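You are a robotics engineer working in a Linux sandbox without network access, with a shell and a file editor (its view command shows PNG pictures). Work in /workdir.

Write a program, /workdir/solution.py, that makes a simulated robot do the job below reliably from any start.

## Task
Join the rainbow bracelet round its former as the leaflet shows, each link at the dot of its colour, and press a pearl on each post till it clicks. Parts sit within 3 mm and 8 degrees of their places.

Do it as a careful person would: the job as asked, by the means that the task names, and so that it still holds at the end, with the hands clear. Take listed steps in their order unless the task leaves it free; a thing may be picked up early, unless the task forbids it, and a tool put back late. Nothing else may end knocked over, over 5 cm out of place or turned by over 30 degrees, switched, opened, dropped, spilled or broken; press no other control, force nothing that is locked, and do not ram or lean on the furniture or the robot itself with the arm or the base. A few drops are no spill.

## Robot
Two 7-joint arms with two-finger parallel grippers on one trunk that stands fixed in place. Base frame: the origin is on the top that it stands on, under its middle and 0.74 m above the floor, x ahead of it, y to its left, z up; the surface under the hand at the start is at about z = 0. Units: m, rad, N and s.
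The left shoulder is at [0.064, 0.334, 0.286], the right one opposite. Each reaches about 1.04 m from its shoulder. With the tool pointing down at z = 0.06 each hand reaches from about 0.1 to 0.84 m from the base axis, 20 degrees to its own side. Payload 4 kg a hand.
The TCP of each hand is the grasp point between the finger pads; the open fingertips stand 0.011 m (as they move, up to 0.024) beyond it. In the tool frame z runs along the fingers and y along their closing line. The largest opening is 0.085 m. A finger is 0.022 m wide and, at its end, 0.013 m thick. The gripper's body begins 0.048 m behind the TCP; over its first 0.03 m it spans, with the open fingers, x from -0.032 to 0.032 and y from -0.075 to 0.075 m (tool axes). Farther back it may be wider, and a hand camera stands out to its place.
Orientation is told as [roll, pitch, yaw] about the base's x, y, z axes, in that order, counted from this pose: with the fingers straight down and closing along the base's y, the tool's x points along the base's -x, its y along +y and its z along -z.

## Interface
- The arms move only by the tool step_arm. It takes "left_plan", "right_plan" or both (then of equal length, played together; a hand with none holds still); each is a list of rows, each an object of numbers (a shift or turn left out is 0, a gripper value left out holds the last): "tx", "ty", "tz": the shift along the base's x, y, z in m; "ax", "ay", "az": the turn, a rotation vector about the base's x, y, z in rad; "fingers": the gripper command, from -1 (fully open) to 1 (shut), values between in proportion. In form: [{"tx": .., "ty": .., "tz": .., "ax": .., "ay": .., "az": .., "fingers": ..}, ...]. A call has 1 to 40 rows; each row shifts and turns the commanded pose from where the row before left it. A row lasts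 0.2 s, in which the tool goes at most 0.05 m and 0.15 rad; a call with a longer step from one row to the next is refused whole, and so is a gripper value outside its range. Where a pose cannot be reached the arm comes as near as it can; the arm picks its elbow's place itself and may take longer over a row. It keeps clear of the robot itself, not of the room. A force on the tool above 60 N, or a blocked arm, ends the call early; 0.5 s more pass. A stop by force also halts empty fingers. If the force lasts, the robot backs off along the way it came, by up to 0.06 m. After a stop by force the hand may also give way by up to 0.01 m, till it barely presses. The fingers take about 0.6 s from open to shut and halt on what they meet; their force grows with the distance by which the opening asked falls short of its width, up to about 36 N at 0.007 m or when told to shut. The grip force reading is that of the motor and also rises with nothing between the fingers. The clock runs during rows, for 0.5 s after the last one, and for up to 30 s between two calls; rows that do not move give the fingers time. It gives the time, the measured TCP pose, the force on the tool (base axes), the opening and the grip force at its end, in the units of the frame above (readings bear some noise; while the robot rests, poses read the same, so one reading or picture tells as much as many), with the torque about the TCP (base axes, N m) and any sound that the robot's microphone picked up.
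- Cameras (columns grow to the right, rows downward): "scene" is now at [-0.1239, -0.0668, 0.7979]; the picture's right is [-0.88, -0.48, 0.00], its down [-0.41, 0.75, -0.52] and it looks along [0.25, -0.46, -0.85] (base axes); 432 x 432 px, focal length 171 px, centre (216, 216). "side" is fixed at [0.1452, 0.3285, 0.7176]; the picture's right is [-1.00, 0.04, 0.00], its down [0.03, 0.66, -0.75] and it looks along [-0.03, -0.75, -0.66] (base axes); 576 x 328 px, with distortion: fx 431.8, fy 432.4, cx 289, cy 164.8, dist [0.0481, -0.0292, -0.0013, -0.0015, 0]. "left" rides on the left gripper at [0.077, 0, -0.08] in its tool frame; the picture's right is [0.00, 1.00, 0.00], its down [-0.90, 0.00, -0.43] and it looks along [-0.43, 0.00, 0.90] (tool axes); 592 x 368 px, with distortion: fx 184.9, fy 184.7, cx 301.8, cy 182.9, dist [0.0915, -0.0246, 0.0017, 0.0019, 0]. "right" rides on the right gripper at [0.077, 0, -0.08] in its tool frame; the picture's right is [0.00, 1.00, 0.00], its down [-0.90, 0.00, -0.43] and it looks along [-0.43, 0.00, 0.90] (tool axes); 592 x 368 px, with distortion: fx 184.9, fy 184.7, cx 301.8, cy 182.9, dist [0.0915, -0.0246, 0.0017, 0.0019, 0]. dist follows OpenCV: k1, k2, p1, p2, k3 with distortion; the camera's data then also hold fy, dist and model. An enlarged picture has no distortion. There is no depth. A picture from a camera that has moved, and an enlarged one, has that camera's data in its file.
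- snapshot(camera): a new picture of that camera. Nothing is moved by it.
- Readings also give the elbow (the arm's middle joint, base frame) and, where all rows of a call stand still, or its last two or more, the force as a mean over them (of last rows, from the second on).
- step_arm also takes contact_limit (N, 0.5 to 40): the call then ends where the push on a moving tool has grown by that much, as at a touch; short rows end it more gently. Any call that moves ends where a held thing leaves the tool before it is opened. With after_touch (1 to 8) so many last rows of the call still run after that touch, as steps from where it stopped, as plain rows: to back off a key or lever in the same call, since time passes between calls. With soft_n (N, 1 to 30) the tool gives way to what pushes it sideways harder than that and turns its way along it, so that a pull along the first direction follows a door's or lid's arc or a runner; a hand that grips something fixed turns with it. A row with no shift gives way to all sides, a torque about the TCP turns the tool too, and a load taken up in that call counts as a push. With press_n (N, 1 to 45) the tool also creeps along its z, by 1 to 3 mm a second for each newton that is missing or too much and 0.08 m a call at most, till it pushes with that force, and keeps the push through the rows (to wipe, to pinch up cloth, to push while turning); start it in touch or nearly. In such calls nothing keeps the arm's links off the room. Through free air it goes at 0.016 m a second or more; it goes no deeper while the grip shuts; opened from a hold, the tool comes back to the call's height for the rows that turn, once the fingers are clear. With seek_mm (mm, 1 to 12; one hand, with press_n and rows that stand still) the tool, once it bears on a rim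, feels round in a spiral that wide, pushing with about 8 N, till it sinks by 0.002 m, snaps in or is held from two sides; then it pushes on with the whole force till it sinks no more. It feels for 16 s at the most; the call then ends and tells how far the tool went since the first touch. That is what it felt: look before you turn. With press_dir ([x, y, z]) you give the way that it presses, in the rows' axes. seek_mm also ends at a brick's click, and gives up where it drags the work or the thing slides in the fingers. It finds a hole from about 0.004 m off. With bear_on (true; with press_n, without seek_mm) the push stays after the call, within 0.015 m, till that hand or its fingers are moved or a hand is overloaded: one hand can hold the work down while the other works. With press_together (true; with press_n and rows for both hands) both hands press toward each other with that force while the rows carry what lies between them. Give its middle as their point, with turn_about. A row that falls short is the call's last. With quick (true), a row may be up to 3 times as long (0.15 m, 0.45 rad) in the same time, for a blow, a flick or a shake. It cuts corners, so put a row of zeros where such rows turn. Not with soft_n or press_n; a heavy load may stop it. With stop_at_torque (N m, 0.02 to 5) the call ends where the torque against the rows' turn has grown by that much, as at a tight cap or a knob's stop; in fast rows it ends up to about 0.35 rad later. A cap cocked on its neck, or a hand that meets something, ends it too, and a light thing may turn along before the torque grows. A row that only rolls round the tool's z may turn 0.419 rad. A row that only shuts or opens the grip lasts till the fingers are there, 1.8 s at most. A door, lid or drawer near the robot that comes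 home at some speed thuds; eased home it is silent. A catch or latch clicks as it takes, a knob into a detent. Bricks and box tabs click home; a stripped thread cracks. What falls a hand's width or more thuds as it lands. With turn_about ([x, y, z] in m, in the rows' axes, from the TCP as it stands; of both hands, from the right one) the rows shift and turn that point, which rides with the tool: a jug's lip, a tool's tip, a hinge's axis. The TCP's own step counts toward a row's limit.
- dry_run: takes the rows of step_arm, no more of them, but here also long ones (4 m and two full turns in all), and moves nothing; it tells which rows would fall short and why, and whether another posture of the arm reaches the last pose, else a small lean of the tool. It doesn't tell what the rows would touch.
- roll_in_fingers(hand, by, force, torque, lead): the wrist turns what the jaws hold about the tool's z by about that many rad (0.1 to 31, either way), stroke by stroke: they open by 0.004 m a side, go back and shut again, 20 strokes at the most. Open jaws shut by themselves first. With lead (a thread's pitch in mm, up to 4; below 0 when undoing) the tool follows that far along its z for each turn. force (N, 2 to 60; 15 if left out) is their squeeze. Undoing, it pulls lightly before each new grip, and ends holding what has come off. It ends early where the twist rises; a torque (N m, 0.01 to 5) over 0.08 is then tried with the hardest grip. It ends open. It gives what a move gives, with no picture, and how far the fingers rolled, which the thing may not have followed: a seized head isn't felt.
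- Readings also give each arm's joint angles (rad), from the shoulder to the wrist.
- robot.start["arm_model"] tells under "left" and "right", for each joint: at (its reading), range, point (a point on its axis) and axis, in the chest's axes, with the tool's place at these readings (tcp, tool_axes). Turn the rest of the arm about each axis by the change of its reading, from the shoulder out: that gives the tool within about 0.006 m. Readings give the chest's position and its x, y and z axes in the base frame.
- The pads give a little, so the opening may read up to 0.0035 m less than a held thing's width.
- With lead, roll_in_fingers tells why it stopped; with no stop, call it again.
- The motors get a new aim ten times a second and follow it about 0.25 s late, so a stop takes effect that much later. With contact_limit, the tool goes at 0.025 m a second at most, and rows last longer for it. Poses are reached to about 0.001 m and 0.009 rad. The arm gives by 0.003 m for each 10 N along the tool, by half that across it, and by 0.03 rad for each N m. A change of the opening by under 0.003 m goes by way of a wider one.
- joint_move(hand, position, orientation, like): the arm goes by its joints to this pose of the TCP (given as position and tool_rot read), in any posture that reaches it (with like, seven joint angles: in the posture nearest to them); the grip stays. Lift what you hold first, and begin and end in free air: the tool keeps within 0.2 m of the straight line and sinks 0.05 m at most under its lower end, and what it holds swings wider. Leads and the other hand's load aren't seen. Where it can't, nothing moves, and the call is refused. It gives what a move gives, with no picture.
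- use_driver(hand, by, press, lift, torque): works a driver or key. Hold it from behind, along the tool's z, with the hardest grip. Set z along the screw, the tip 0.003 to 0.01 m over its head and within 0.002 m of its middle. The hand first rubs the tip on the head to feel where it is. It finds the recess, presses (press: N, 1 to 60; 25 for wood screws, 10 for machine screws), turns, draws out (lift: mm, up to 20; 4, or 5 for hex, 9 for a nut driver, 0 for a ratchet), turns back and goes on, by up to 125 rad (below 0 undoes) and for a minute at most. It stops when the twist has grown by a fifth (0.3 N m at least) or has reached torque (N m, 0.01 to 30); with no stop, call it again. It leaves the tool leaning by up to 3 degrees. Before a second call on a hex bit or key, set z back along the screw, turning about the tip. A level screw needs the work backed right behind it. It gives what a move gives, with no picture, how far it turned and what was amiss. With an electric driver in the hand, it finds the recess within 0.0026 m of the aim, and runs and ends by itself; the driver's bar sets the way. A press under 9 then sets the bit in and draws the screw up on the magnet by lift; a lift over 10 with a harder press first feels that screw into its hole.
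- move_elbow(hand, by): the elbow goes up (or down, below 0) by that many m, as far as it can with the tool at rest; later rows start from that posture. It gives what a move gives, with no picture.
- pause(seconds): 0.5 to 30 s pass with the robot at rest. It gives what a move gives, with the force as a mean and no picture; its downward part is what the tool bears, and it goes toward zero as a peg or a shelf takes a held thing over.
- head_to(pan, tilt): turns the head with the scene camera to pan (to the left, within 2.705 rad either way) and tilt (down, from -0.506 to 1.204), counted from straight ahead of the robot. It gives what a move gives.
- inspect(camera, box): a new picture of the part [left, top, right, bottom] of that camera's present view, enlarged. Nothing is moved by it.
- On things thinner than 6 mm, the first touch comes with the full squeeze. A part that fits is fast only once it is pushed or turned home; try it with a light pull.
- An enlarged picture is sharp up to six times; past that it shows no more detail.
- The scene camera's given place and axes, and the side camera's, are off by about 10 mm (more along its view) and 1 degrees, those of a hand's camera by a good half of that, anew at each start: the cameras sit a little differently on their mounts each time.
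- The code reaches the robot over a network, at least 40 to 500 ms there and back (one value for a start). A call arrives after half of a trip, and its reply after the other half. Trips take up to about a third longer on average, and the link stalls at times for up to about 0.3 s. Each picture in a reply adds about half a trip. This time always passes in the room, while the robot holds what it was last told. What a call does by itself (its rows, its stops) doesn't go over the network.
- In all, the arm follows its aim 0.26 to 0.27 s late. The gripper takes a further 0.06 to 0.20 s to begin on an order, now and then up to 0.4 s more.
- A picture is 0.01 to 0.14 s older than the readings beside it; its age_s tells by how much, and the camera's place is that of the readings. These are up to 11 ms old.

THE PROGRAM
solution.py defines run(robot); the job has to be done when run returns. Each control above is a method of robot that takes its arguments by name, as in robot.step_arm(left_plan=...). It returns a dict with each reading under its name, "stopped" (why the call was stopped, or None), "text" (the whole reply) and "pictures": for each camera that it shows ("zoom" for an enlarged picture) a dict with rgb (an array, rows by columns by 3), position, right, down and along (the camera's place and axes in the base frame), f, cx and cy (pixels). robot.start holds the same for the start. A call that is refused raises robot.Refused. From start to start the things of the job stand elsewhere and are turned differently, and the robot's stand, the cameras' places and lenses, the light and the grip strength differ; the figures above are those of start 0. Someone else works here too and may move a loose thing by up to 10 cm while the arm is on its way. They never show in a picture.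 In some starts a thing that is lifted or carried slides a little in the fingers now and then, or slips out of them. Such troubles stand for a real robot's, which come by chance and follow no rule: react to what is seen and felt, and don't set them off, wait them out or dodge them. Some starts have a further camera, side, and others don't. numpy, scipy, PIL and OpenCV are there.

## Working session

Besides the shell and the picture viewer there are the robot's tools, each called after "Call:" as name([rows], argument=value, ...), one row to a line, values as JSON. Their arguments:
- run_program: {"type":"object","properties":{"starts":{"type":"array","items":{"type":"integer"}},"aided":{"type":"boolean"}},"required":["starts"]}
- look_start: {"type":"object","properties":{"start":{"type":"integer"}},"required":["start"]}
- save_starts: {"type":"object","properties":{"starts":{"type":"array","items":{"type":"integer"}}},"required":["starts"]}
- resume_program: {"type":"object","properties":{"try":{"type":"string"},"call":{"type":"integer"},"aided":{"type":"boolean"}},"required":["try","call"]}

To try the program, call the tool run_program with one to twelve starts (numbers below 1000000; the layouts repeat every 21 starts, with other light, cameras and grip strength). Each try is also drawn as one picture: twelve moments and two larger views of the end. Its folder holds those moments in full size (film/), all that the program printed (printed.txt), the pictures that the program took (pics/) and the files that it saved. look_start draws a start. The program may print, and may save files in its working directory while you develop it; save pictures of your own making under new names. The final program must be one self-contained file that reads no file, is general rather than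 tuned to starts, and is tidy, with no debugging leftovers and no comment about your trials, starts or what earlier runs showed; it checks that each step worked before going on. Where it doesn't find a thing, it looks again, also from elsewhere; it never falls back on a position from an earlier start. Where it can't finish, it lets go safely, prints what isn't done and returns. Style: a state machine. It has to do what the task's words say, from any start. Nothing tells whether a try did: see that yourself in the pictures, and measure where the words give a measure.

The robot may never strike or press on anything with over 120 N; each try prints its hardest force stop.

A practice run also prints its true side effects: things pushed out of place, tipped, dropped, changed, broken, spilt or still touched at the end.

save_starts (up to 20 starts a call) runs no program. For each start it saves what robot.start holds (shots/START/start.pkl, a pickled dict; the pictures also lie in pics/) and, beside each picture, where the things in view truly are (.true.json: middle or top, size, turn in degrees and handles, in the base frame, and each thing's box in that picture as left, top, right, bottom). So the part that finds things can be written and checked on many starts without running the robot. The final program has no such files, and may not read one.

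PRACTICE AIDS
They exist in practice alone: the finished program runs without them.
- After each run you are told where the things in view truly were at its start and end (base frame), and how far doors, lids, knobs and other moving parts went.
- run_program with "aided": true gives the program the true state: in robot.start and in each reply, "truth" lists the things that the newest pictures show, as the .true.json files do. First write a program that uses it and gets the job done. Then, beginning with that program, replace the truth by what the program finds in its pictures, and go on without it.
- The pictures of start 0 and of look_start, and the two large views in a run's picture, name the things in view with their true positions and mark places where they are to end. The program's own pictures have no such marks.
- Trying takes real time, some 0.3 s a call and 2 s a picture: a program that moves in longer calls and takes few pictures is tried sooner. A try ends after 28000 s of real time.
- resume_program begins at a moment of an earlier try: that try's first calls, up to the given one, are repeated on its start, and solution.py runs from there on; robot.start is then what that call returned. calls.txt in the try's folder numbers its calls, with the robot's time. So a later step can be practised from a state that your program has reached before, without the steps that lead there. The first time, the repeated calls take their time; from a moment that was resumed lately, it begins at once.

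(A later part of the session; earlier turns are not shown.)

```bash
cd /workdir && cat dev/src/40_scene.py dev/src/50_planner.py
```

```text
# ---------------------------------------------------------------- what stands on the table

class Part:
    """A link or a pearl. Its pose is None while its place isn't known."""

    def __init__(self, kind, place=None):
        self.kind, self.shape, self.pose = kind, shape_of(kind), place
        self.seated = self.clicked = False
        self.stopovers = 0

    @property
    def middle(self):
        return apply(self.pose, self.shape.middle)

    def hides(self, points, eye):
        """Which points lie behind this part, as seen from the eye."""
        rays, covered = unit(eye - points), np.zeros(len(points), bool)
        along = ((self.middle - points) * rays).sum(1)
        near = norm(points + rays * along[:, None] - self.middle) < self.shape.radius
        steps = np.maximum(along[near, None] + np.linspace(-1, 1, 25) * self.shape.radius, 0.6 * MM)
        sight = apply(inverse(self.pose), points[near, None] + rays[near, None] * steps[..., None])
        covered[near] = self.shape.distance(sight).min(1) < -0.1 * MM
        return covered


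class Scene:
    """All that is known to be in the way, as signed distances."""

    def __init__(self, hands):
        self.hands, self.former, self.leaflet = hands, None, None
        self.links = {colour: Part(colour) for colour in RING_COLOURS}
        self.pearls = [Part("pearl") for _ in RING_COLOURS]
        self.parts = [*self.links.values(), *self.pearls]
        self.bare_table = np.zeros((0, 3))

    @property
    def known_parts(self):
        return [part for part in self.parts if part.pose is not None]

    @property
    def centre(self):
        return self.former[:3, 3]

    @property
    def table(self):
        """The table's height, as the working hand's camera tells it."""
        return self.former[2, 3] - DISC_HEIGHT

    def forget_loose_parts(self):
        for part in self.parts:
            if not part.seated:
                part.pose = None

    def seat(self, part):
        """Where a part of the bracelet ought to sit."""
        if part.shape is PEARL:
            return min(pearl_seats(self.former), key=lambda seat: norm(seat[:3, 3] - part.middle))
        return seat_of(self.former, part.kind)

    def post_near(self, point):
        """The tip of the seated post that is nearest to a point."""
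        tips = np.vstack([apply(link.pose, POST_LINK.joints + POST_HEIGHT * UP)
                          for link in self.links.values() if link.seated and link.shape is POST_LINK])
        return tips[norm((tips - point)[:, :2]).argmin()]

    def on_posts(self, kind, seat):
        """The seat of a part that goes over posts, moved to where these posts stand."""
        if kind in POST_COLOURS:
            return seat
        holes = apply(seat, np.zeros((1, 3)) if kind == "pearl" else HOLE_LINK.joints)
        tips = np.array([self.post_near(hole) for hole in holes])
        yaw = 0.0 if kind == "pearl" else bearing(tips[1] - tips[0]) - bearing(holes[1] - holes[0])
        return pose((*tips.mean(0)[:2], seat[2, 3]), rotation(yaw * UP) @ seat[:3, :3])

    def free_spots(self, part):
        """A few places on the bare table, well apart, where a part can be put down and picked up again."""
        spots = self.bare_table[self.tall_distance(self.bare_table + 0.03 * UP) > 0.05]
        for other in self.known_parts:
            if other is not part:
                spots = spots[norm(spots - other.middle) > 0.07]
        roomy = np.minimum(self.tall_distance(spots + 0.15 * UP), 0.12)
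        chosen = []
        for spot in spots[np.argsort(0.2 * norm(spots - self.centre) + 0.2 * norm(spots - part.middle) - roomy)]:
            if all(norm(spot - other) > 0.06 for other in chosen):
                chosen.append(spot)
        return chosen[:7]

    def robot_distance(self, points, mover=None):
        """To the mast, to both arms' feet and shoulders, and to the arm that is parked while the mover works."""
        gaps = [cylinder_distance(points, np.zeros(2), 0.057, 0, 0.045),
                box_distance(points, np.array([0, 0, 0.068]), np.array([0.083, 0.035, 0.038])),
                capsule_distance(points, np.array([0.035, 0, 0.09]), np.array([-0.16, 0, 0.72]), 0.025),
                norm(points - [-0.16, 0, 0.78]) - 0.12]
        for hand in self.hands:
            gaps += [capsule_distance(points, hand.arm.foot + 0.05 * UP, hand.arm.shoulder * UP + hand.arm.foot, 0.046),
                     cylinder_distance(points, hand.arm.shoulder, 0.044, 0, 0.05), norm(points - hand.arm.shoulder) - 0.06,
                     box_distance(points, hand.arm.foot + [-0.04, 0, 0.06], np.array([0.03, 0.04, 0.06]))]
            if hand is not mover:
                gaps.append(capsule_distance(points, hand.arm.shoulder, hand.arm.parked_elbow, 0.056))
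        return np.min(gaps, axis=0)

    def leaflet_distance(self, points):
        """To the leaflet on its stand; as long as it hasn't been found, it may be anywhere."""
        if self.leaflet is None:
            return points[..., 2] - LEAFLET_HEIGHT
        local, sizes = apply(inverse(self.leaflet), points), np.array([LEAFLET_DEPTH, LEAFLET_WIDTH, LEAFLET_HEIGHT])
        before_face = local[..., 2] * np.sin(LEAFLET_LEAN) - local[..., 0] * np.cos(LEAFLET_LEAN)
        return np.maximum(before_face, box_distance(local, sizes * [0.5, 0, 0.5], sizes / 2))

    def tall_distance(self, points, mover=None):
        return np.minimum(self.robot_distance(points, mover), self.leaflet_distance(points) - 8 * MM)

    def low_distance(self, points, reach, without=None):
        """To the table, the former and the parts that are within reach of the points."""
        gaps = np.minimum(points[..., 2], cylinder_distance(points, self.centre, DISC_RADIUS, 0, self.former[2, 3]))
        gaps = np.minimum(gaps, cylinder_distance(points, self.centre, BOSS_RADIUS, 0, self.former[2, 3] + BOSS_HEIGHT))
        for part in self.known_parts:
            near = norm(points - part.middle) < part.shape.radius + np.minimum(gaps, reach)
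            if part is not without and near.any():
                gaps[near] = np.minimum(gaps[near], part.shape.distance(apply(inverse(part.pose), points[near])))
        return gaps

    def headroom(self, points):
        """To the layer in which loose parts may stand, and to the bracelet."""
        gaps = points[..., 2] - POST_HEIGHT - FELT_HEIGHT
        if self.former is None:
            return gaps
        return np.minimum(gaps, cylinder_distance(points, self.centre, DISC_RADIUS, 0, BRACELET_TOP))

    def arm_gaps(self, hand, joints):
        """How far the upper arm and the forearm are from everything, in each posture."""
        _, points, _ = hand.arm.forward(joints)
        shoulder, elbow, wrist = points[:, [1]], points[:, [3]], points[:, [5]]
        balls = np.hstack([shoulder + (elbow - shoulder) * np.linspace(0.45, 1, 6)[:, None],
                           elbow + (wrist - elbow) * np.linspace(0.15, 1, 6)[:, None]])
        return np.minimum(self.tall_distance(balls, hand), self.headroom(balls)).min(1) - 0.06

    def low_gaps(self, tools, opening, without):
        """How far the hand is from the low things, in each pose."""
        centres, radii = hand_surface(round(opening, 4))
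        return (self.low_distance(carried(tools, centres), radii + 10 * MM, without) - radii).min(1)

    def tall_gaps(self, hand, tools, opening, load=NO_LOAD):
        """How far the hand and its load are from the tall things, in each pose."""
        centres, radii = laden_balls(opening, load)
        return (self.tall_distance(carried(tools, centres), hand) - radii).min(1)

    def travel_gaps(self, hand, joints, load=NO_LOAD):
        """How far the arm, its hand and the load are from everything, in each posture."""
        centres, radii = laden_balls(hand.opening, load)
        points = carried(hand.arm.forward(joints)[0], centres)
        gaps = np.minimum(self.tall_distance(points, hand) - radii, self.headroom(points) - np.maximum(radii - KEEP_OFF, 0))
        return np.minimum(gaps.min(1), self.arm_gaps(hand, joints))

    def in_sight(self, eyes, points, mover=None):
        """Whether neither the robot nor the leaflet stands between eyes and points."""
        eyes, points = np.broadcast_arrays(eyes, points)
        lines = points[..., None, :] + (eyes - points)[..., None, :] * np.linspace(0.02, 0.8, 30)[:, None]
        gaps = self.robot_distance(lines, mover)
        if self.leaflet is not None:
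            gaps = np.minimum(gaps, self.leaflet_distance(lines))
        return gaps.min(-1) > 0


# ---------------------------------------------------------------- planning

GRIP_PLAY, RELEASE_PLAY = 12 * MM, 8 * MM
LEAST_GAP, TRAVEL_GAP = 1.0 * MM, 12 * MM
CHANGE_COST, MOST_POSES = 1.0, 1000
LEANS, YAWS, FINE_YAWS = np.arange(-60, 61, 10) * DEG, np.arange(12) * 30 * DEG, np.arange(72) * 5 * DEG
PRESS_LEANS, PRESS_BACKS = np.arange(-37.5, 38, 7.5) * DEG, np.array([0, 4, 7, 8.5]) * MM

# The fingers on a part: the grip, the tool's pose, the part's pose in the tool frame, the cost, and the posture.
Hold = namedtuple("Hold", "grip tool held cost joints", defaults=[None])
# Where a part goes, how far over that it is let go, what it costs, and whether that is its seat in the bracelet.
Goal = namedtuple("Goal", "pose drop cost is_seat")
# A way to move a part, with the posture over the goal.
Transfer = namedtuple("Transfer", "hand part hold goal joints cost")


def holds(shape, place):
    """All the ways to close the fingers on a part that lies in that pose."""
    upright, floor = tilt(place) < 25 * DEG, apply(place, shape.corners)[:, 2].min()
    for grip, spin in itertools.product(shape.grips, YAWS if shape is PEARL else YAWS[::6]):
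        spun = place @ turn(z=spin)
        closing, point, reach = spun[:3, :3] @ grip.axis, apply(place, grip.point), tip_reach(grip.width)
        if abs(closing[2]) > 0.35 or (upright and grip.low is None):
            continue
        down = unit(closing * closing[2] - UP)
        side = np.cross(closing, down)
        depth = grip.point[2] - grip.low if upright else min(point[2] - floor - 1.6 * MM, 6 * MM)
        for lean in LEANS:
            axes, options = np.column_stack([side, closing, down]) @ rotation([0, -lean, 0]), []
            sign, slope = np.copysign(1, lean), np.tan(abs(lean)) + 1e-6
            for aside, higher in grip.variants:
                # The pad's lowest corner goes where the pad's width, at the level of the point, is centred on it.
                level = depth - higher * MM
                behind, ahead = level * slope, min(level / slope, 2 * PAD_HALF_WIDTH / np.cos(lean) - level * slope)
                corner = point + level * down + side * (sign * (ahead - behind) / 2 + aside * MM)
                options.append((corner - axes @ [sign * PAD_HALF_WIDTH, 0, reach], 0.12 * (abs(aside) + 2 * higher)))
            for (up, inset, deep), edge in itertools.product(np.reshape(grip.nips, (-1, 3)) * MM, (-1, 1)):
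                tcp = point + up * place[:3, 2] - axes @ [edge * (PAD_HALF_WIDTH - inset), 0, reach - deep]
                if (tcp + axes @ [sign * PAD_HALF_WIDTH, 0, reach])[2] > floor + 0.7 * MM:
                    options.append((tcp, 1.0 + 3 * MM / inset))
            for tcp, cost in options:
                tool = pose(tcp, axes)
                held = inverse(tool) @ (spun if shape is PEARL else place)
                yield Hold(grip, tool, held, grip.cost + cost + 0.4 * abs(lean + 25 * DEG))


def raised(tools, height):
    return tools + np.multiply.outer(height, shift(z=1) - np.eye(4))


def distinct(rows):
    """The first of each group of rows that are equal when rounded, and each row's group."""
    _, first, groups = np.unique(np.round(rows) + 0.0, axis=0, return_index=True, return_inverse=True)
    return first, groups.ravel()


class Planner:
    """Chooses grips, viewpoints and ways that keep clear of all that the scene holds."""

    def __init__(self, scene):
        self.scene = scene
        self.shunned = []  # Working poses in which something went wrong.

    def hover(self, hand, tool, load=NO_LOAD):
        """The pose, raised to where the hand and its load (points in the tool frame) may travel."""
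        centres, radii = laden_balls(hand.opening, load)
        lowest = (apply(tool, centres)[:, 2] - np.maximum(radii - KEEP_OFF, 0)).min()
        over_former = norm((tool[:3, 3] - self.scene.centre)[:2]) < DISC_RADIUS + 0.06
        level = (BRACELET_TOP if over_former else POST_HEIGHT + FELT_HEIGHT) + TRAVEL_GAP + 2 * MM
        return shift(z=max(level - lowest, 0)) @ tool

    def roomy(self, hand, tool, opening, load=NO_LOAD):
        """The pose, or one close beside it, in which hand and load are well off the tall things, also with that opening."""
        asides = np.vstack([np.zeros(3), *polar(np.array([4, 8, 14, 22, 32])[:, None] * MM, YAWS)])
        tools = np.array([shift(*aside) @ tool for aside in asides])
        gaps = np.min([self.scene.tall_gaps(hand, tools, width, load) for width in (hand.opening, opening)], axis=0)
        return tools[(np.minimum(gaps, 7 * MM) - 0.1 * norm(asides)).argmax()]

    def way_over(self, hand, tool, joints, load=NO_LOAD):
        """A way to the hover over a working pose, in a posture like the given one."""
        over = self.roomy(hand, self.hover(hand, tool, load), hand.opening, load)
        return self.route(hand, hand.arm.follow(over[None], joints[None])[0][0], load)

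    def way_out(self, hand, tool, load=NO_LOAD, straight=np.inf):
        """The poses that lead from a working pose to where the hand may travel: so far straight up, then to more room."""
        over = self.hover(hand, tool, load)
        return [shift(z=min(straight, over[2, 3] - tool[2, 3])) @ tool, self.roomy(hand, over, hand.opening, load)]

    def postures(self, hand, tools):
        """For each pose the posture a little over it, its cost, and the arm's gap; poses that are much alike share them."""
        first, same = distinct(tools[:, :3].reshape(-1, 12) / np.tile([0.1, 0.1, 0.1, 0.02], 3))
        below, cost = hand.arm.solve(tools[first])
        above, reached = hand.arm.follow(raised(tools[first], 50 * MM), below)
        gaps = np.minimum(self.scene.arm_gaps(hand, below), self.scene.arm_gaps(hand, above))
        return above[same], np.where(reached, cost, np.inf)[same], gaps[same]

    def assess(self, hand, part, tools, widths, play, prior, spare=0.0):
        """The cost of each working pose on top of its prior cost, and the posture a little over it.

        The fingers open from the widths by the play. The cost is infinite where the pose can't be taken,
        or where many others promise more. spare: by how much the gaps may be narrower than usual.
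        """
        first, same = distinct(np.c_[tools[:, :3].reshape(-1, 12), widths] / (0.1 * MM))
        tools, widths, least = tools[first], widths[first], LEAST_GAP - spare
        promise, (low, tall) = np.full(len(tools), np.inf), np.full((2, len(tools)), np.inf)
        np.minimum.at(promise, same, prior)
        tips = tools[:, 2, 3] + tools[:, 2, 2] * tip_reach(widths) - np.abs(tools[:, 2, 0]) * PAD_HALF_WIDTH
        free = (tools[:, 2, 2] < -0.4) & (tips > least)
        for width, more, height in itertools.product(np.unique(widths), (0, play), (0, 50 * MM)):
            chosen = free & (widths == width)
            tall[chosen] = np.minimum(tall[chosen], self.scene.tall_gaps(hand, raised(tools[chosen], height), width + more))
            free &= tall > least - spare
        free[np.argsort(np.where(free, promise, np.inf))[MOST_POSES:]] = False
        for width, height in itertools.product(np.unique(widths), (0, 8 * MM, 20 * MM)):
            chosen = free & (widths == width)
            low[chosen] = np.minimum(low[chosen], self.scene.low_gaps(raised(tools[chosen], height), width + play, part))
            free &= low > least
        cost, joints = np.full(len(tools), np.inf), np.zeros((len(tools), 7))
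        if free.any():
            joints[free], posture, arm = self.postures(hand, tools[free])
            gap = np.minimum(tall[free], arm)
            tight = np.exp(-low[free] / (2 * MM)) + np.exp(-gap / (10 * MM)) + np.exp(-gap / (2.5 * MM))
            cost[free] = np.where(arm > least, posture + 1.2 * tight, np.inf)
        for tool in self.shunned:
            cost += 1.5 * (norm(tools[:, :3, 3] - tool[:3, 3]) < 20 * MM) * (np.abs(tools - tool)[:, :3, :3].max((1, 2)) < 0.25)
        return prior + cost[same], joints[same]

    def grasps(self, hand, part):
        """The holds that the hand can take, each with its whole cost and its posture."""
        options = list(holds(part.shape, part.pose))
        if not options:
            return []
        grips, tools, _, costs, _ = zip(*options)
        costs, postures = self.assess(hand, part, np.array(tools), np.array([grip.width for grip in grips]), GRIP_PLAY, np.array(costs))
        costs += 0.08 * np.abs(postures - hand.joints).max(1)
        return [hold._replace(cost=cost, joints=joints) for hold, cost, joints in zip(options, costs, postures) if np.isfinite(cost)]

    def transfer(self, hand, part, grasps, goals, spare=0.0):
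        """The best way to bring a part to one of the goals with one of the grasps; None if there is none."""
        if not grasps or not goals:
            return None
        places = np.array([shift(z=goal.drop) @ goal.pose for goal in goals])
        puts = (places @ np.array([inverse(hold.held) for hold in grasps])[:, None]).reshape(-1, 4, 4)
        widths, starts = (np.repeat(values, len(goals), 0) for values in zip(*[(hold.grip.width, hold.joints) for hold in grasps]))
        prior = np.add.outer([hold.cost for hold in grasps], [goal.cost for goal in goals]).ravel()
        costs, joints = self.assess(hand, part, puts, widths, RELEASE_PLAY, prior, spare)
        costs += 0.2 * np.abs(joints - starts).max(1)
        best = costs.argmin()
        if np.isinf(costs[best]):
            return None
        return Transfer(hand, part, grasps[best // len(goals)], goals[best % len(goals)], joints[best], costs[best])

    def stopovers(self, hand, part, seats):
        """Goals on free spots of the table, from which the hand can bring the part to its seat with a new grip."""
        options = [hold._replace(tool=shift(z=seat.drop) @ hold.tool, cost=hold.cost + seat.cost)
                   for seat in seats[:3] for hold in holds(part.shape, seat.pose)]
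        grips, tools, _, costs, _ = zip(*options)
        costs = self.assess(hand, part, np.array(tools), np.array([grip.width for grip in grips]), RELEASE_PLAY, np.array(costs))[0]
        chosen = []
        for k in np.argsort(costs):
            if np.isfinite(costs[k]) and all(np.abs(tools[k] - tools[other])[:3, :3].max() > 0.3 for other in chosen):
                chosen.append(k)
        places = [pose(spot, rotation(yaw * UP)) for spot in self.scene.free_spots(part) for yaw in YAWS]
        totals, each = np.full(len(places), np.inf), np.ones(len(places))
        for k in chosen[:3] if places else ():
            picks = np.array(places) @ inverse(options[k].held)
            totals = np.minimum(totals, self.assess(hand, part, picks, each * grips[k].width, GRIP_PLAY, each * costs[k])[0])
        return [Goal(places[k], 0.0, totals[k], False) for k in np.argsort(totals)[:60] if np.isfinite(totals[k])]

    def rightings(self, part):
        """Goals on free spots where a fallen part, let go, settles on its foot; or on its side, if it is upside down."""
        settled = 90 * DEG * (tilt(part.pose) > 120 * DEG)
        askew = np.array([0, 10, 20] if part.shape is PEARL else [0, 10]) * DEG
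        return [Goal(resting(part.shape, pose(spot) @ turn(z=yaw) @ turn(y=sign * (settled + more)), spot[2]), 0.5 * MM, 3 + 4 * more, False)
                for spot, yaw, sign, more in itertools.product(self.scene.free_spots(part)[:2], YAWS, (-1, 1), askew)]

    def choose(self, hands, parts, seats):
        """The best next move toward one of the seats: straight there, or to where it can be gripped anew.

        The first of the hands is at work; the other costs more, as they have to change places.
        """
        grasps = functools.lru_cache(maxsize=None)(self.grasps)

        def moves():
            for hand, part in itertools.product(hands, parts):
                yield self.transfer(hand, part, grasps(hand, part), seats), CHANGE_COST * (hand is not hands[0])
            for part, last in itertools.product(parts[:2], hands):
                stopovers = self.stopovers(last, part, seats)
                for first in hands:
                    changes = (first is not hands[0]) + (last is not first)
                    yield self.transfer(first, part, grasps(first, part), stopovers), CHANGE_COST * changes + 0.5 + 2 * part.stopovers
            for hand, part in itertools.product(hands, parts):
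                if tilt(part.pose) > 25 * DEG:
                    yield self.transfer(hand, part, grasps(hand, part), self.rightings(part)), CHANGE_COST * (hand is not hands[0])

        best, least, content = None, np.inf, 2.0
        for move, extra in moves():
            if move and move.cost + extra < least:
                best, least = move, move.cost + extra
            content += 1.0 / len(parts)
            if least < content:
                break
        return best

    def press(self, hand, pearl):
        """The best pose in which the shut fingertips bear on a pearl, and the posture over it."""
        tools, prior = [], []
        for yaw, lean, back in itertools.product(FINE_YAWS, PRESS_LEANS, PRESS_BACKS):
            axes = tool_axes(yaw, lean)
            touch = pearl.pose[:3, 3] + PEARL.farthest(-axes[None, :, 2])[0]
            tools.append(pose(touch - axes @ [-np.sign(lean) * back, 0, tip_reach(0.0)], axes))
            prior.append(2 * abs(lean) + 100 * back)
        costs, joints = self.assess(hand, pearl, np.array(tools), np.zeros(len(tools)), 0.0, np.array(prior))
        best = (costs + 0.2 * np.abs(joints - hand.joints).max(1)).argmin()
        if np.isinf(costs[best]):
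            raise Hindered("the fingertips can't get at the pearl")
        return tools[best], joints[best]

    def way_to_look(self, hand, target, distance, radius=0.0, unlike=()):
        """A way to where the camera sees a target of that radius, turned unlike earlier poses; or None."""
        ray = np.array([-np.sin(18 * DEG), 0, np.cos(18 * DEG)])
        turns = list(itertools.product(np.arange(12) * 30 * DEG, np.array([-20, 0, -40, 15, -60]) * DEG, (1.0, 1.3)))
        tools = np.array([pose(target, tool_axes(yaw, lean)) @ shift(*-(hand.camera_on_tool[:3, 3] + ray * distance * farther))
                          for yaw, lean, farther in turns])
        joints, cost = hand.arm.solve(tools)
        eyes = carried(tools, hand.camera_on_tool[None, :3, 3])
        rim = target + polar(radius, np.arange(8) * 45 * DEG)
        hidden = 1 - self.scene.in_sight(eyes, np.vstack([rim, [target] * 4]), hand).mean(1)
        cost += 6 * hidden + [0.8 * abs(lean + 18 * DEG) + 3 * (farther - 1) for _, lean, farther in turns]
        cost += 0.3 * np.abs(joints - hand.joints).max(1)
        for tool in unlike:
            cost += 4 * np.maximum(1 - Rotation.from_matrix(tools[:, :3, :3] @ tool[:3, :3].T).magnitude() / (70 * DEG), 0)
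        cost[(self.scene.travel_gaps(hand, joints) < TRAVEL_GAP) | (hidden > 0.6)] = np.inf
        for best in np.argsort(cost)[:min(4, np.isfinite(cost).sum())]:
            with contextlib.suppress(Hindered):
                return self.route(hand, joints[best])
        return None

    def route(self, hand, goal_joints, load=NO_LOAD):
        """Postures on a free way to the given one; from each to the next all joints move evenly."""
        ends = np.array([hand.joints, goal_joints])
        end_tools, end_gaps = hand.arm.forward(ends)[0], self.scene.travel_gaps(hand, ends, load)

        def clear(joints):
            away = norm(hand.arm.forward(joints)[0][:, None, :3, 3] - end_tools[:, :3, 3])
            needed = np.minimum((end_gaps - 2 * MM + 0.1 * away).min(1), TRAVEL_GAP)
            return self.scene.travel_gaps(hand, joints, load) >= needed

        def detours():
            tools = [shift(z=height) @ tool for tool in end_tools for height in (0.02, 0.05, 0.1, 0.2, 0.3)]
            tools += [tool @ shift(z=-back) for tool in end_tools for back in (0.06, 0.15)]
            seeds = list(np.repeat(ends, 5, axis=0)) + list(np.repeat(ends, 2, axis=0))
            for share in (0.0, 0.25, 0.5, 0.75, 1.0):
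                seed, place = np.array([1 - share, share]) @ ends, np.array([1 - share, share]) @ end_tools[:, :3, 3]
                for twist, height, aside in itertools.product({0.0, share, 1.0}, (0.01, 0.08, 0.2, 0.33),
                                                              [np.zeros(3), *polar([0.06, 0.14] * 4, np.arange(8) * 45 * DEG)]):
                    seeds.append(np.r_[seed[:6], np.array([1 - twist, twist]) @ ends[:, 6]])
                    tools.append(pose(place + aside + height * UP, hand.arm.forward(seeds[-1][None])[0][0, :3, :3]))
            joints, reached = hand.arm.follow(np.array(tools), seeds)
            return joints[reached & clear(joints)]

        @functools.lru_cache(maxsize=None)
        def passable(a, b):
            return clear(np.linspace(nodes[a], nodes[b], int(np.abs(nodes[b] - nodes[a]).max() / 0.02) + 2)).all()

        nodes = ends
        if not passable(0, 1):
            nodes = np.vstack([ends, detours()])
        tips = hand.arm.forward(nodes)[0][:, :3, 3]
        turns, moves = np.abs(nodes[:, None] - nodes).max(2), norm(tips[:, None] - tips)
        legs = turns + 2 * moves + 0.2 * (turns > 0)
        # A load is carried low, so that it has not far to fall.
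        climb = 15 * bool(len(load)) * np.maximum(tips[:, 2] - end_tools[:, 2, 3].max(), 0)
        lengths = legs[0][:, None] + legs + legs[1] + np.maximum.outer(climb, climb)
        first, last = (clear(np.linspace(end, nodes, 8).reshape(-1, 7)).reshape(8, -1).all(0) for end in ends)
        lengths[~np.outer(first, last)] = np.inf
        ways = np.argsort(lengths, axis=None)[:np.isfinite(lengths).sum()]
        for way in ways[np.unique(np.geomspace(1, len(ways), 400).astype(int)) - 1] if len(ways) else ():
            a, b = divmod(way, len(nodes))
            if passable(0, a) and passable(b, 1) and passable(a, b):
                return [joints for m, n in ((0, a), (a, b), (b, 1)) if m != n
                        for joints in np.linspace(nodes[m], nodes[n], int(max(turns[m, n] / 1.6, moves[m, n] / 0.22)) + 2)[1:]]
        raise Hindered("there is no free way")
```

```bash
cd /workdir && cat dev/src/55_lookout.py
```

```text
# ---------------------------------------------------------------- looking

GOOD_FIT = 0.55
# How far a part may be from a first guess: three shifts in mm and three turns in degrees.
ON_LEVEL_GROUND, ANYHOW = (3, 3, 0.3, 0.4, 0.4, 10), (4, 4, 4, 15, 15, 15)
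IN_SEAT, ON_PINS = (1, 1, 0.6, 1.5, 1.5, 2), (0.5, 0.5, 0.2, 0.2, 0.2, 1.5)
IN_FINGERS, TWISTED, SLID = (0.6, 0.3, 0.6, 1, 1.5, 1), (1.5, 0.5, 1.5, 6, 1.5, 6), (2, 0.5, 2, 4, 8, 4)


def best_fit(fits):
    return max(fits, key=lambda fit: fit.score, default=Fit(None, 0.0))


def mismatch(part, place):
    """How far the part's joints, or a pearl's foot, lie from where that pose would have them: aside and above."""
    points = np.zeros((1, 3)) if part.shape is PEARL else part.shape.joints
    offsets = apply(part.pose, points) - apply(place, points)
    return norm(offsets[:, :2]).max(), offsets[:, 2].max()


class Lookout:
    """Takes pictures and keeps the scene up to date with them."""

    def __init__(self, robot, scene, planner):
        self.robot, self.scene, self.planner = robot, scene, planner

    def head_view(self):
        return View(self.robot.snapshot(camera="scene")["pictures"]["scene"])

    def scan_for_former(self):
        """Roughly where the former stands; the head turns till it sees it."""
        place = spot_former(self.head_view())
        for pan, tilt_down in itertools.product((0.0, -1.1, 1.1, -2.2, 2.2), (1.05, 0.6)):
            if place is None:
                self.robot.head_to(pan=pan, tilt=tilt_down)
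                place = spot_former(self.head_view())
        return place

    def views_round(self, hand, target, distances, radius):
        """Bring the camera to one viewpoint after another, each turned unlike those before."""
        taken = []
        for distance in distances:
            way = self.planner.way_to_look(hand, target, distance, radius, taken)
            if way:
                hand.swing(way)
                taken.append(hand.pose)
                yield distance

    def calibrate(self, hand, centre):
        """Measure how the hand's camera sits, and the former's pose as that camera tells it; None if that fails."""
        scene, sightings, overviews, centre = self.scene, [], [self.head_view()], centre.copy()
        for distance in self.views_round(hand, centre, (0.4, 0.19, 0.19, 0.19, 0.4, 0.22, 0.4, 0.25), 0.06):
            view = hand.look(centre, 0.16 if sightings else 0.22)
            found = find_former(view)
            if found:
                former = found[0]
                sightings.append((view, found[1]))
                centre[:] = former[:3, 3]
            if distance > 0.3:
                overviews.append(hand.look())
            if scene.leaflet is None and sightings:
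                scene.leaflet = find_leaflet(overviews, centre)
            if len(sightings) >= 4 and distance > 0.3:
                hand.mount, former, misfit = calibrate(sightings, former)
                if misfit < 0.7:
                    for view in overviews[1:]:
                        view.remount(hand.mount)
                    if not any(other.calibrated for other in scene.hands):
                        scene.leaflet = find_leaflet(overviews, centre)
                    hand.calibrated = True
                    return former
        return None

    def search(self, hand, wanted):
        """Look for all parts whose places aren't known; look farther afield as long as none of those wanted is found."""
        scene = self.scene
        afield = [scene.centre + polar(0.22, angle) for angle in np.arange(6) * 60 * DEG]
        for target, distances in [(scene.centre, (0.4, 0.4, 0.4))] + [(target, (0.3, 0.3)) for target in afield]:
            for _ in self.views_round(hand, target, distances, 0.15):
                self.survey(hand)
                if all(part.pose is not None for part in scene.parts):
                    return
            if any(part.pose is not None for part in wanted):
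                return

    def survey(self, hand):
        """Note the bare table and the parts that can be seen from here."""
        scene, view = self.scene, hand.look()
        table = table_mask(view, scene.centre)
        self.note_bare_table(view, table)

        def plausible(points):
            known = [part.middle for part in scene.known_parts] + list(dot_places(scene.former))
            return [point for point in points if norm(point - scene.centre) < 0.6 and norm(point - known).min() > 7 * MM
                    and scene.in_sight(view.eye, point, hand)]

        fallen = []
        for kind in (*RING_COLOURS, "pearl"):
            missing = [part for part in scene.parts if part.kind == kind and part.pose is None]
            points = plausible(spot_pearls(view) if kind == "pearl" else spot_links(view, kind)) if missing else []
            for point in points[:len(missing) + 2]:
                if missing:
                    close = hand.look(point, 0.09)
                    fit, standing = self.identify(close, kind, point)
                    if fit.score > GOOD_FIT:
                        part = missing.pop()
                        part.pose = fit.pose
                        fallen += [] if standing else [part]
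        for part in fallen:
            self.examine(hand, part)

    def note_bare_table(self, view, table):
        scene, steps = self.scene, np.arange(-0.3, 0.301, 0.02)
        spots = np.array([(x, y, 0) for x in steps for y in steps]) + (*scene.centre[:2], scene.table)
        round_about = np.vstack([polar(radius, np.arange(12) * 30 * DEG) for radius in (0.01, 0.03, 0.05)])
        bare = View.sample(table, view.project(spots[:, None] + round_about)).mean(1) > 0.97
        scene.bare_table = np.vstack([scene.bare_table, spots[bare]])

    def identify(self, view, kind, point):
        """The pose of a part that is seen near a point, and whether it plainly stands upright on table or felt."""
        scene = self.scene
        aside = norm((point - scene.centre)[:2]) > DISC_RADIUS + 0.01
        ground = View.sample(view.hsv[..., 2], view.project(point * [1, 1, 0] + polar(0.014, np.arange(12) * 30 * DEG)))
        if kind == "pearl":
            white = View.sample(view.hsv[..., 2], view.project(point)[None])[0]
            on_felt = np.median(ground) < 0.55 * white
            floor = scene.table + (FELT_HEIGHT * on_felt if aside else DISC_HEIGHT)
            middle = view.on_plane(view.project(point), floor + PEARL.middle[2])
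            return fit_shape([view], kind, shift(*middle - PEARL.middle), (3, 3, 0.3, 0.4, 0.4, 0.1)), aside and on_felt
        guesses = link_guesses(view, kind, point, scene.table + DISC_HEIGHT * (not aside))
        upright = best_fit(fit_shape([view], kind, guess, ON_LEVEL_GROUND) for guess in guesses[:2])
        if upright.score > 0.62:
            return upright, aside
        return best_fit(fit_shape([view], kind, guess, ANYHOW) for guess in guesses), False

    def examine(self, hand, part):
        """Find out from two sides how a part lies that may have fallen over."""
        point, part.pose = part.middle, None
        views = [hand.look(point, 0.07) for _ in self.views_round(hand, point, (0.2, 0.2), 0.02)]
        if part.shape is PEARL:
            turns = [np.eye(4), turn(x=180 * DEG)] + [turn(z=yaw) @ turn(y=90 * DEG) for yaw in np.arange(8) * 45 * DEG]
            guesses = [shift(*point) @ turned @ shift(*-PEARL.middle) for turned in turns]
        else:
            guesses = [guess for view in views for guess in link_guesses(view, part.kind, point, point[2] - LINK_HEIGHT / 2)]
        fit = best_fit(fit_shape(views, part.kind, guess, ANYHOW, others=self.scene.known_parts) for guess in guesses)
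        part.pose = fit.pose if fit.score > GOOD_FIT else None

    def find_again(self, hand, part):
        """The part's pose, as seen from right over it; None if it is no longer there."""
        view = hand.look(part.middle, 0.07)
        others = [other for other in self.scene.known_parts if other is not part]
        freedom = (3, 3, 0.3, 0.4, 0.4, 0.1) if part.shape is PEARL else ON_LEVEL_GROUND
        fit = fit_shape([view], part.kind, part.pose, freedom, (2.5,) + WIDE_SEARCH, others)
        return fit.pose if fit.score > GOOD_FIT else None

    def find_in_fingers(self, hand, part, held):
        """The part's pose in the tool frame; None if it isn't seen there."""
        view = hand.look(apply(hand.pose @ held, part.shape.middle), 0.06)
        axes = view.tool[:3, :3]
        fit = fit_shape([view], part.kind, view.tool @ held, IN_FINGERS, NARROW_SEARCH, axes=axes)
        if part.shape is not PEARL:
            twisted = fit
            for _ in range(2):
                twisted = fit_shape([view], part.kind, twisted.pose, TWISTED, WIDE_SEARCH[1:], axes=axes)
            fit = twisted if twisted.score > fit.score + 0.005 else fit
        if fit.score < 0.72:
            middle = apply(held, part.shape.middle)
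            slides = [shift(*middle + (x * MM, 0, z * MM)) @ turn(y=angle * DEG) @ shift(*-middle) @ held
                      for x, z, angle in itertools.product((0, -3, 3), (0, 3), (0, -14, 14))]
            slid = best_fit(fit_shape([view], part.kind, view.tool @ slide, SLID, axes=axes) for slide in slides)
            fit = slid if slid.score > fit.score + 0.06 else fit
        return inverse(view.tool) @ fit.pose if fit.score > 0.45 else None

    def measure_seated(self, views, parts, freedom):
        """Bring the poses of parts in the bracelet up to date; return those that aren't seen there."""
        unseen = []
        for part in parts:
            others = [other for other in self.scene.known_parts if other is not part and other.seated]
            fit = fit_shape(views, part.kind, self.scene.seat(part), freedom, WIDE_SEARCH[1:], others)
            if fit.score > 0.45:
                part.pose = fit.pose
            else:
                unseen.append(part)
        return unseen
```

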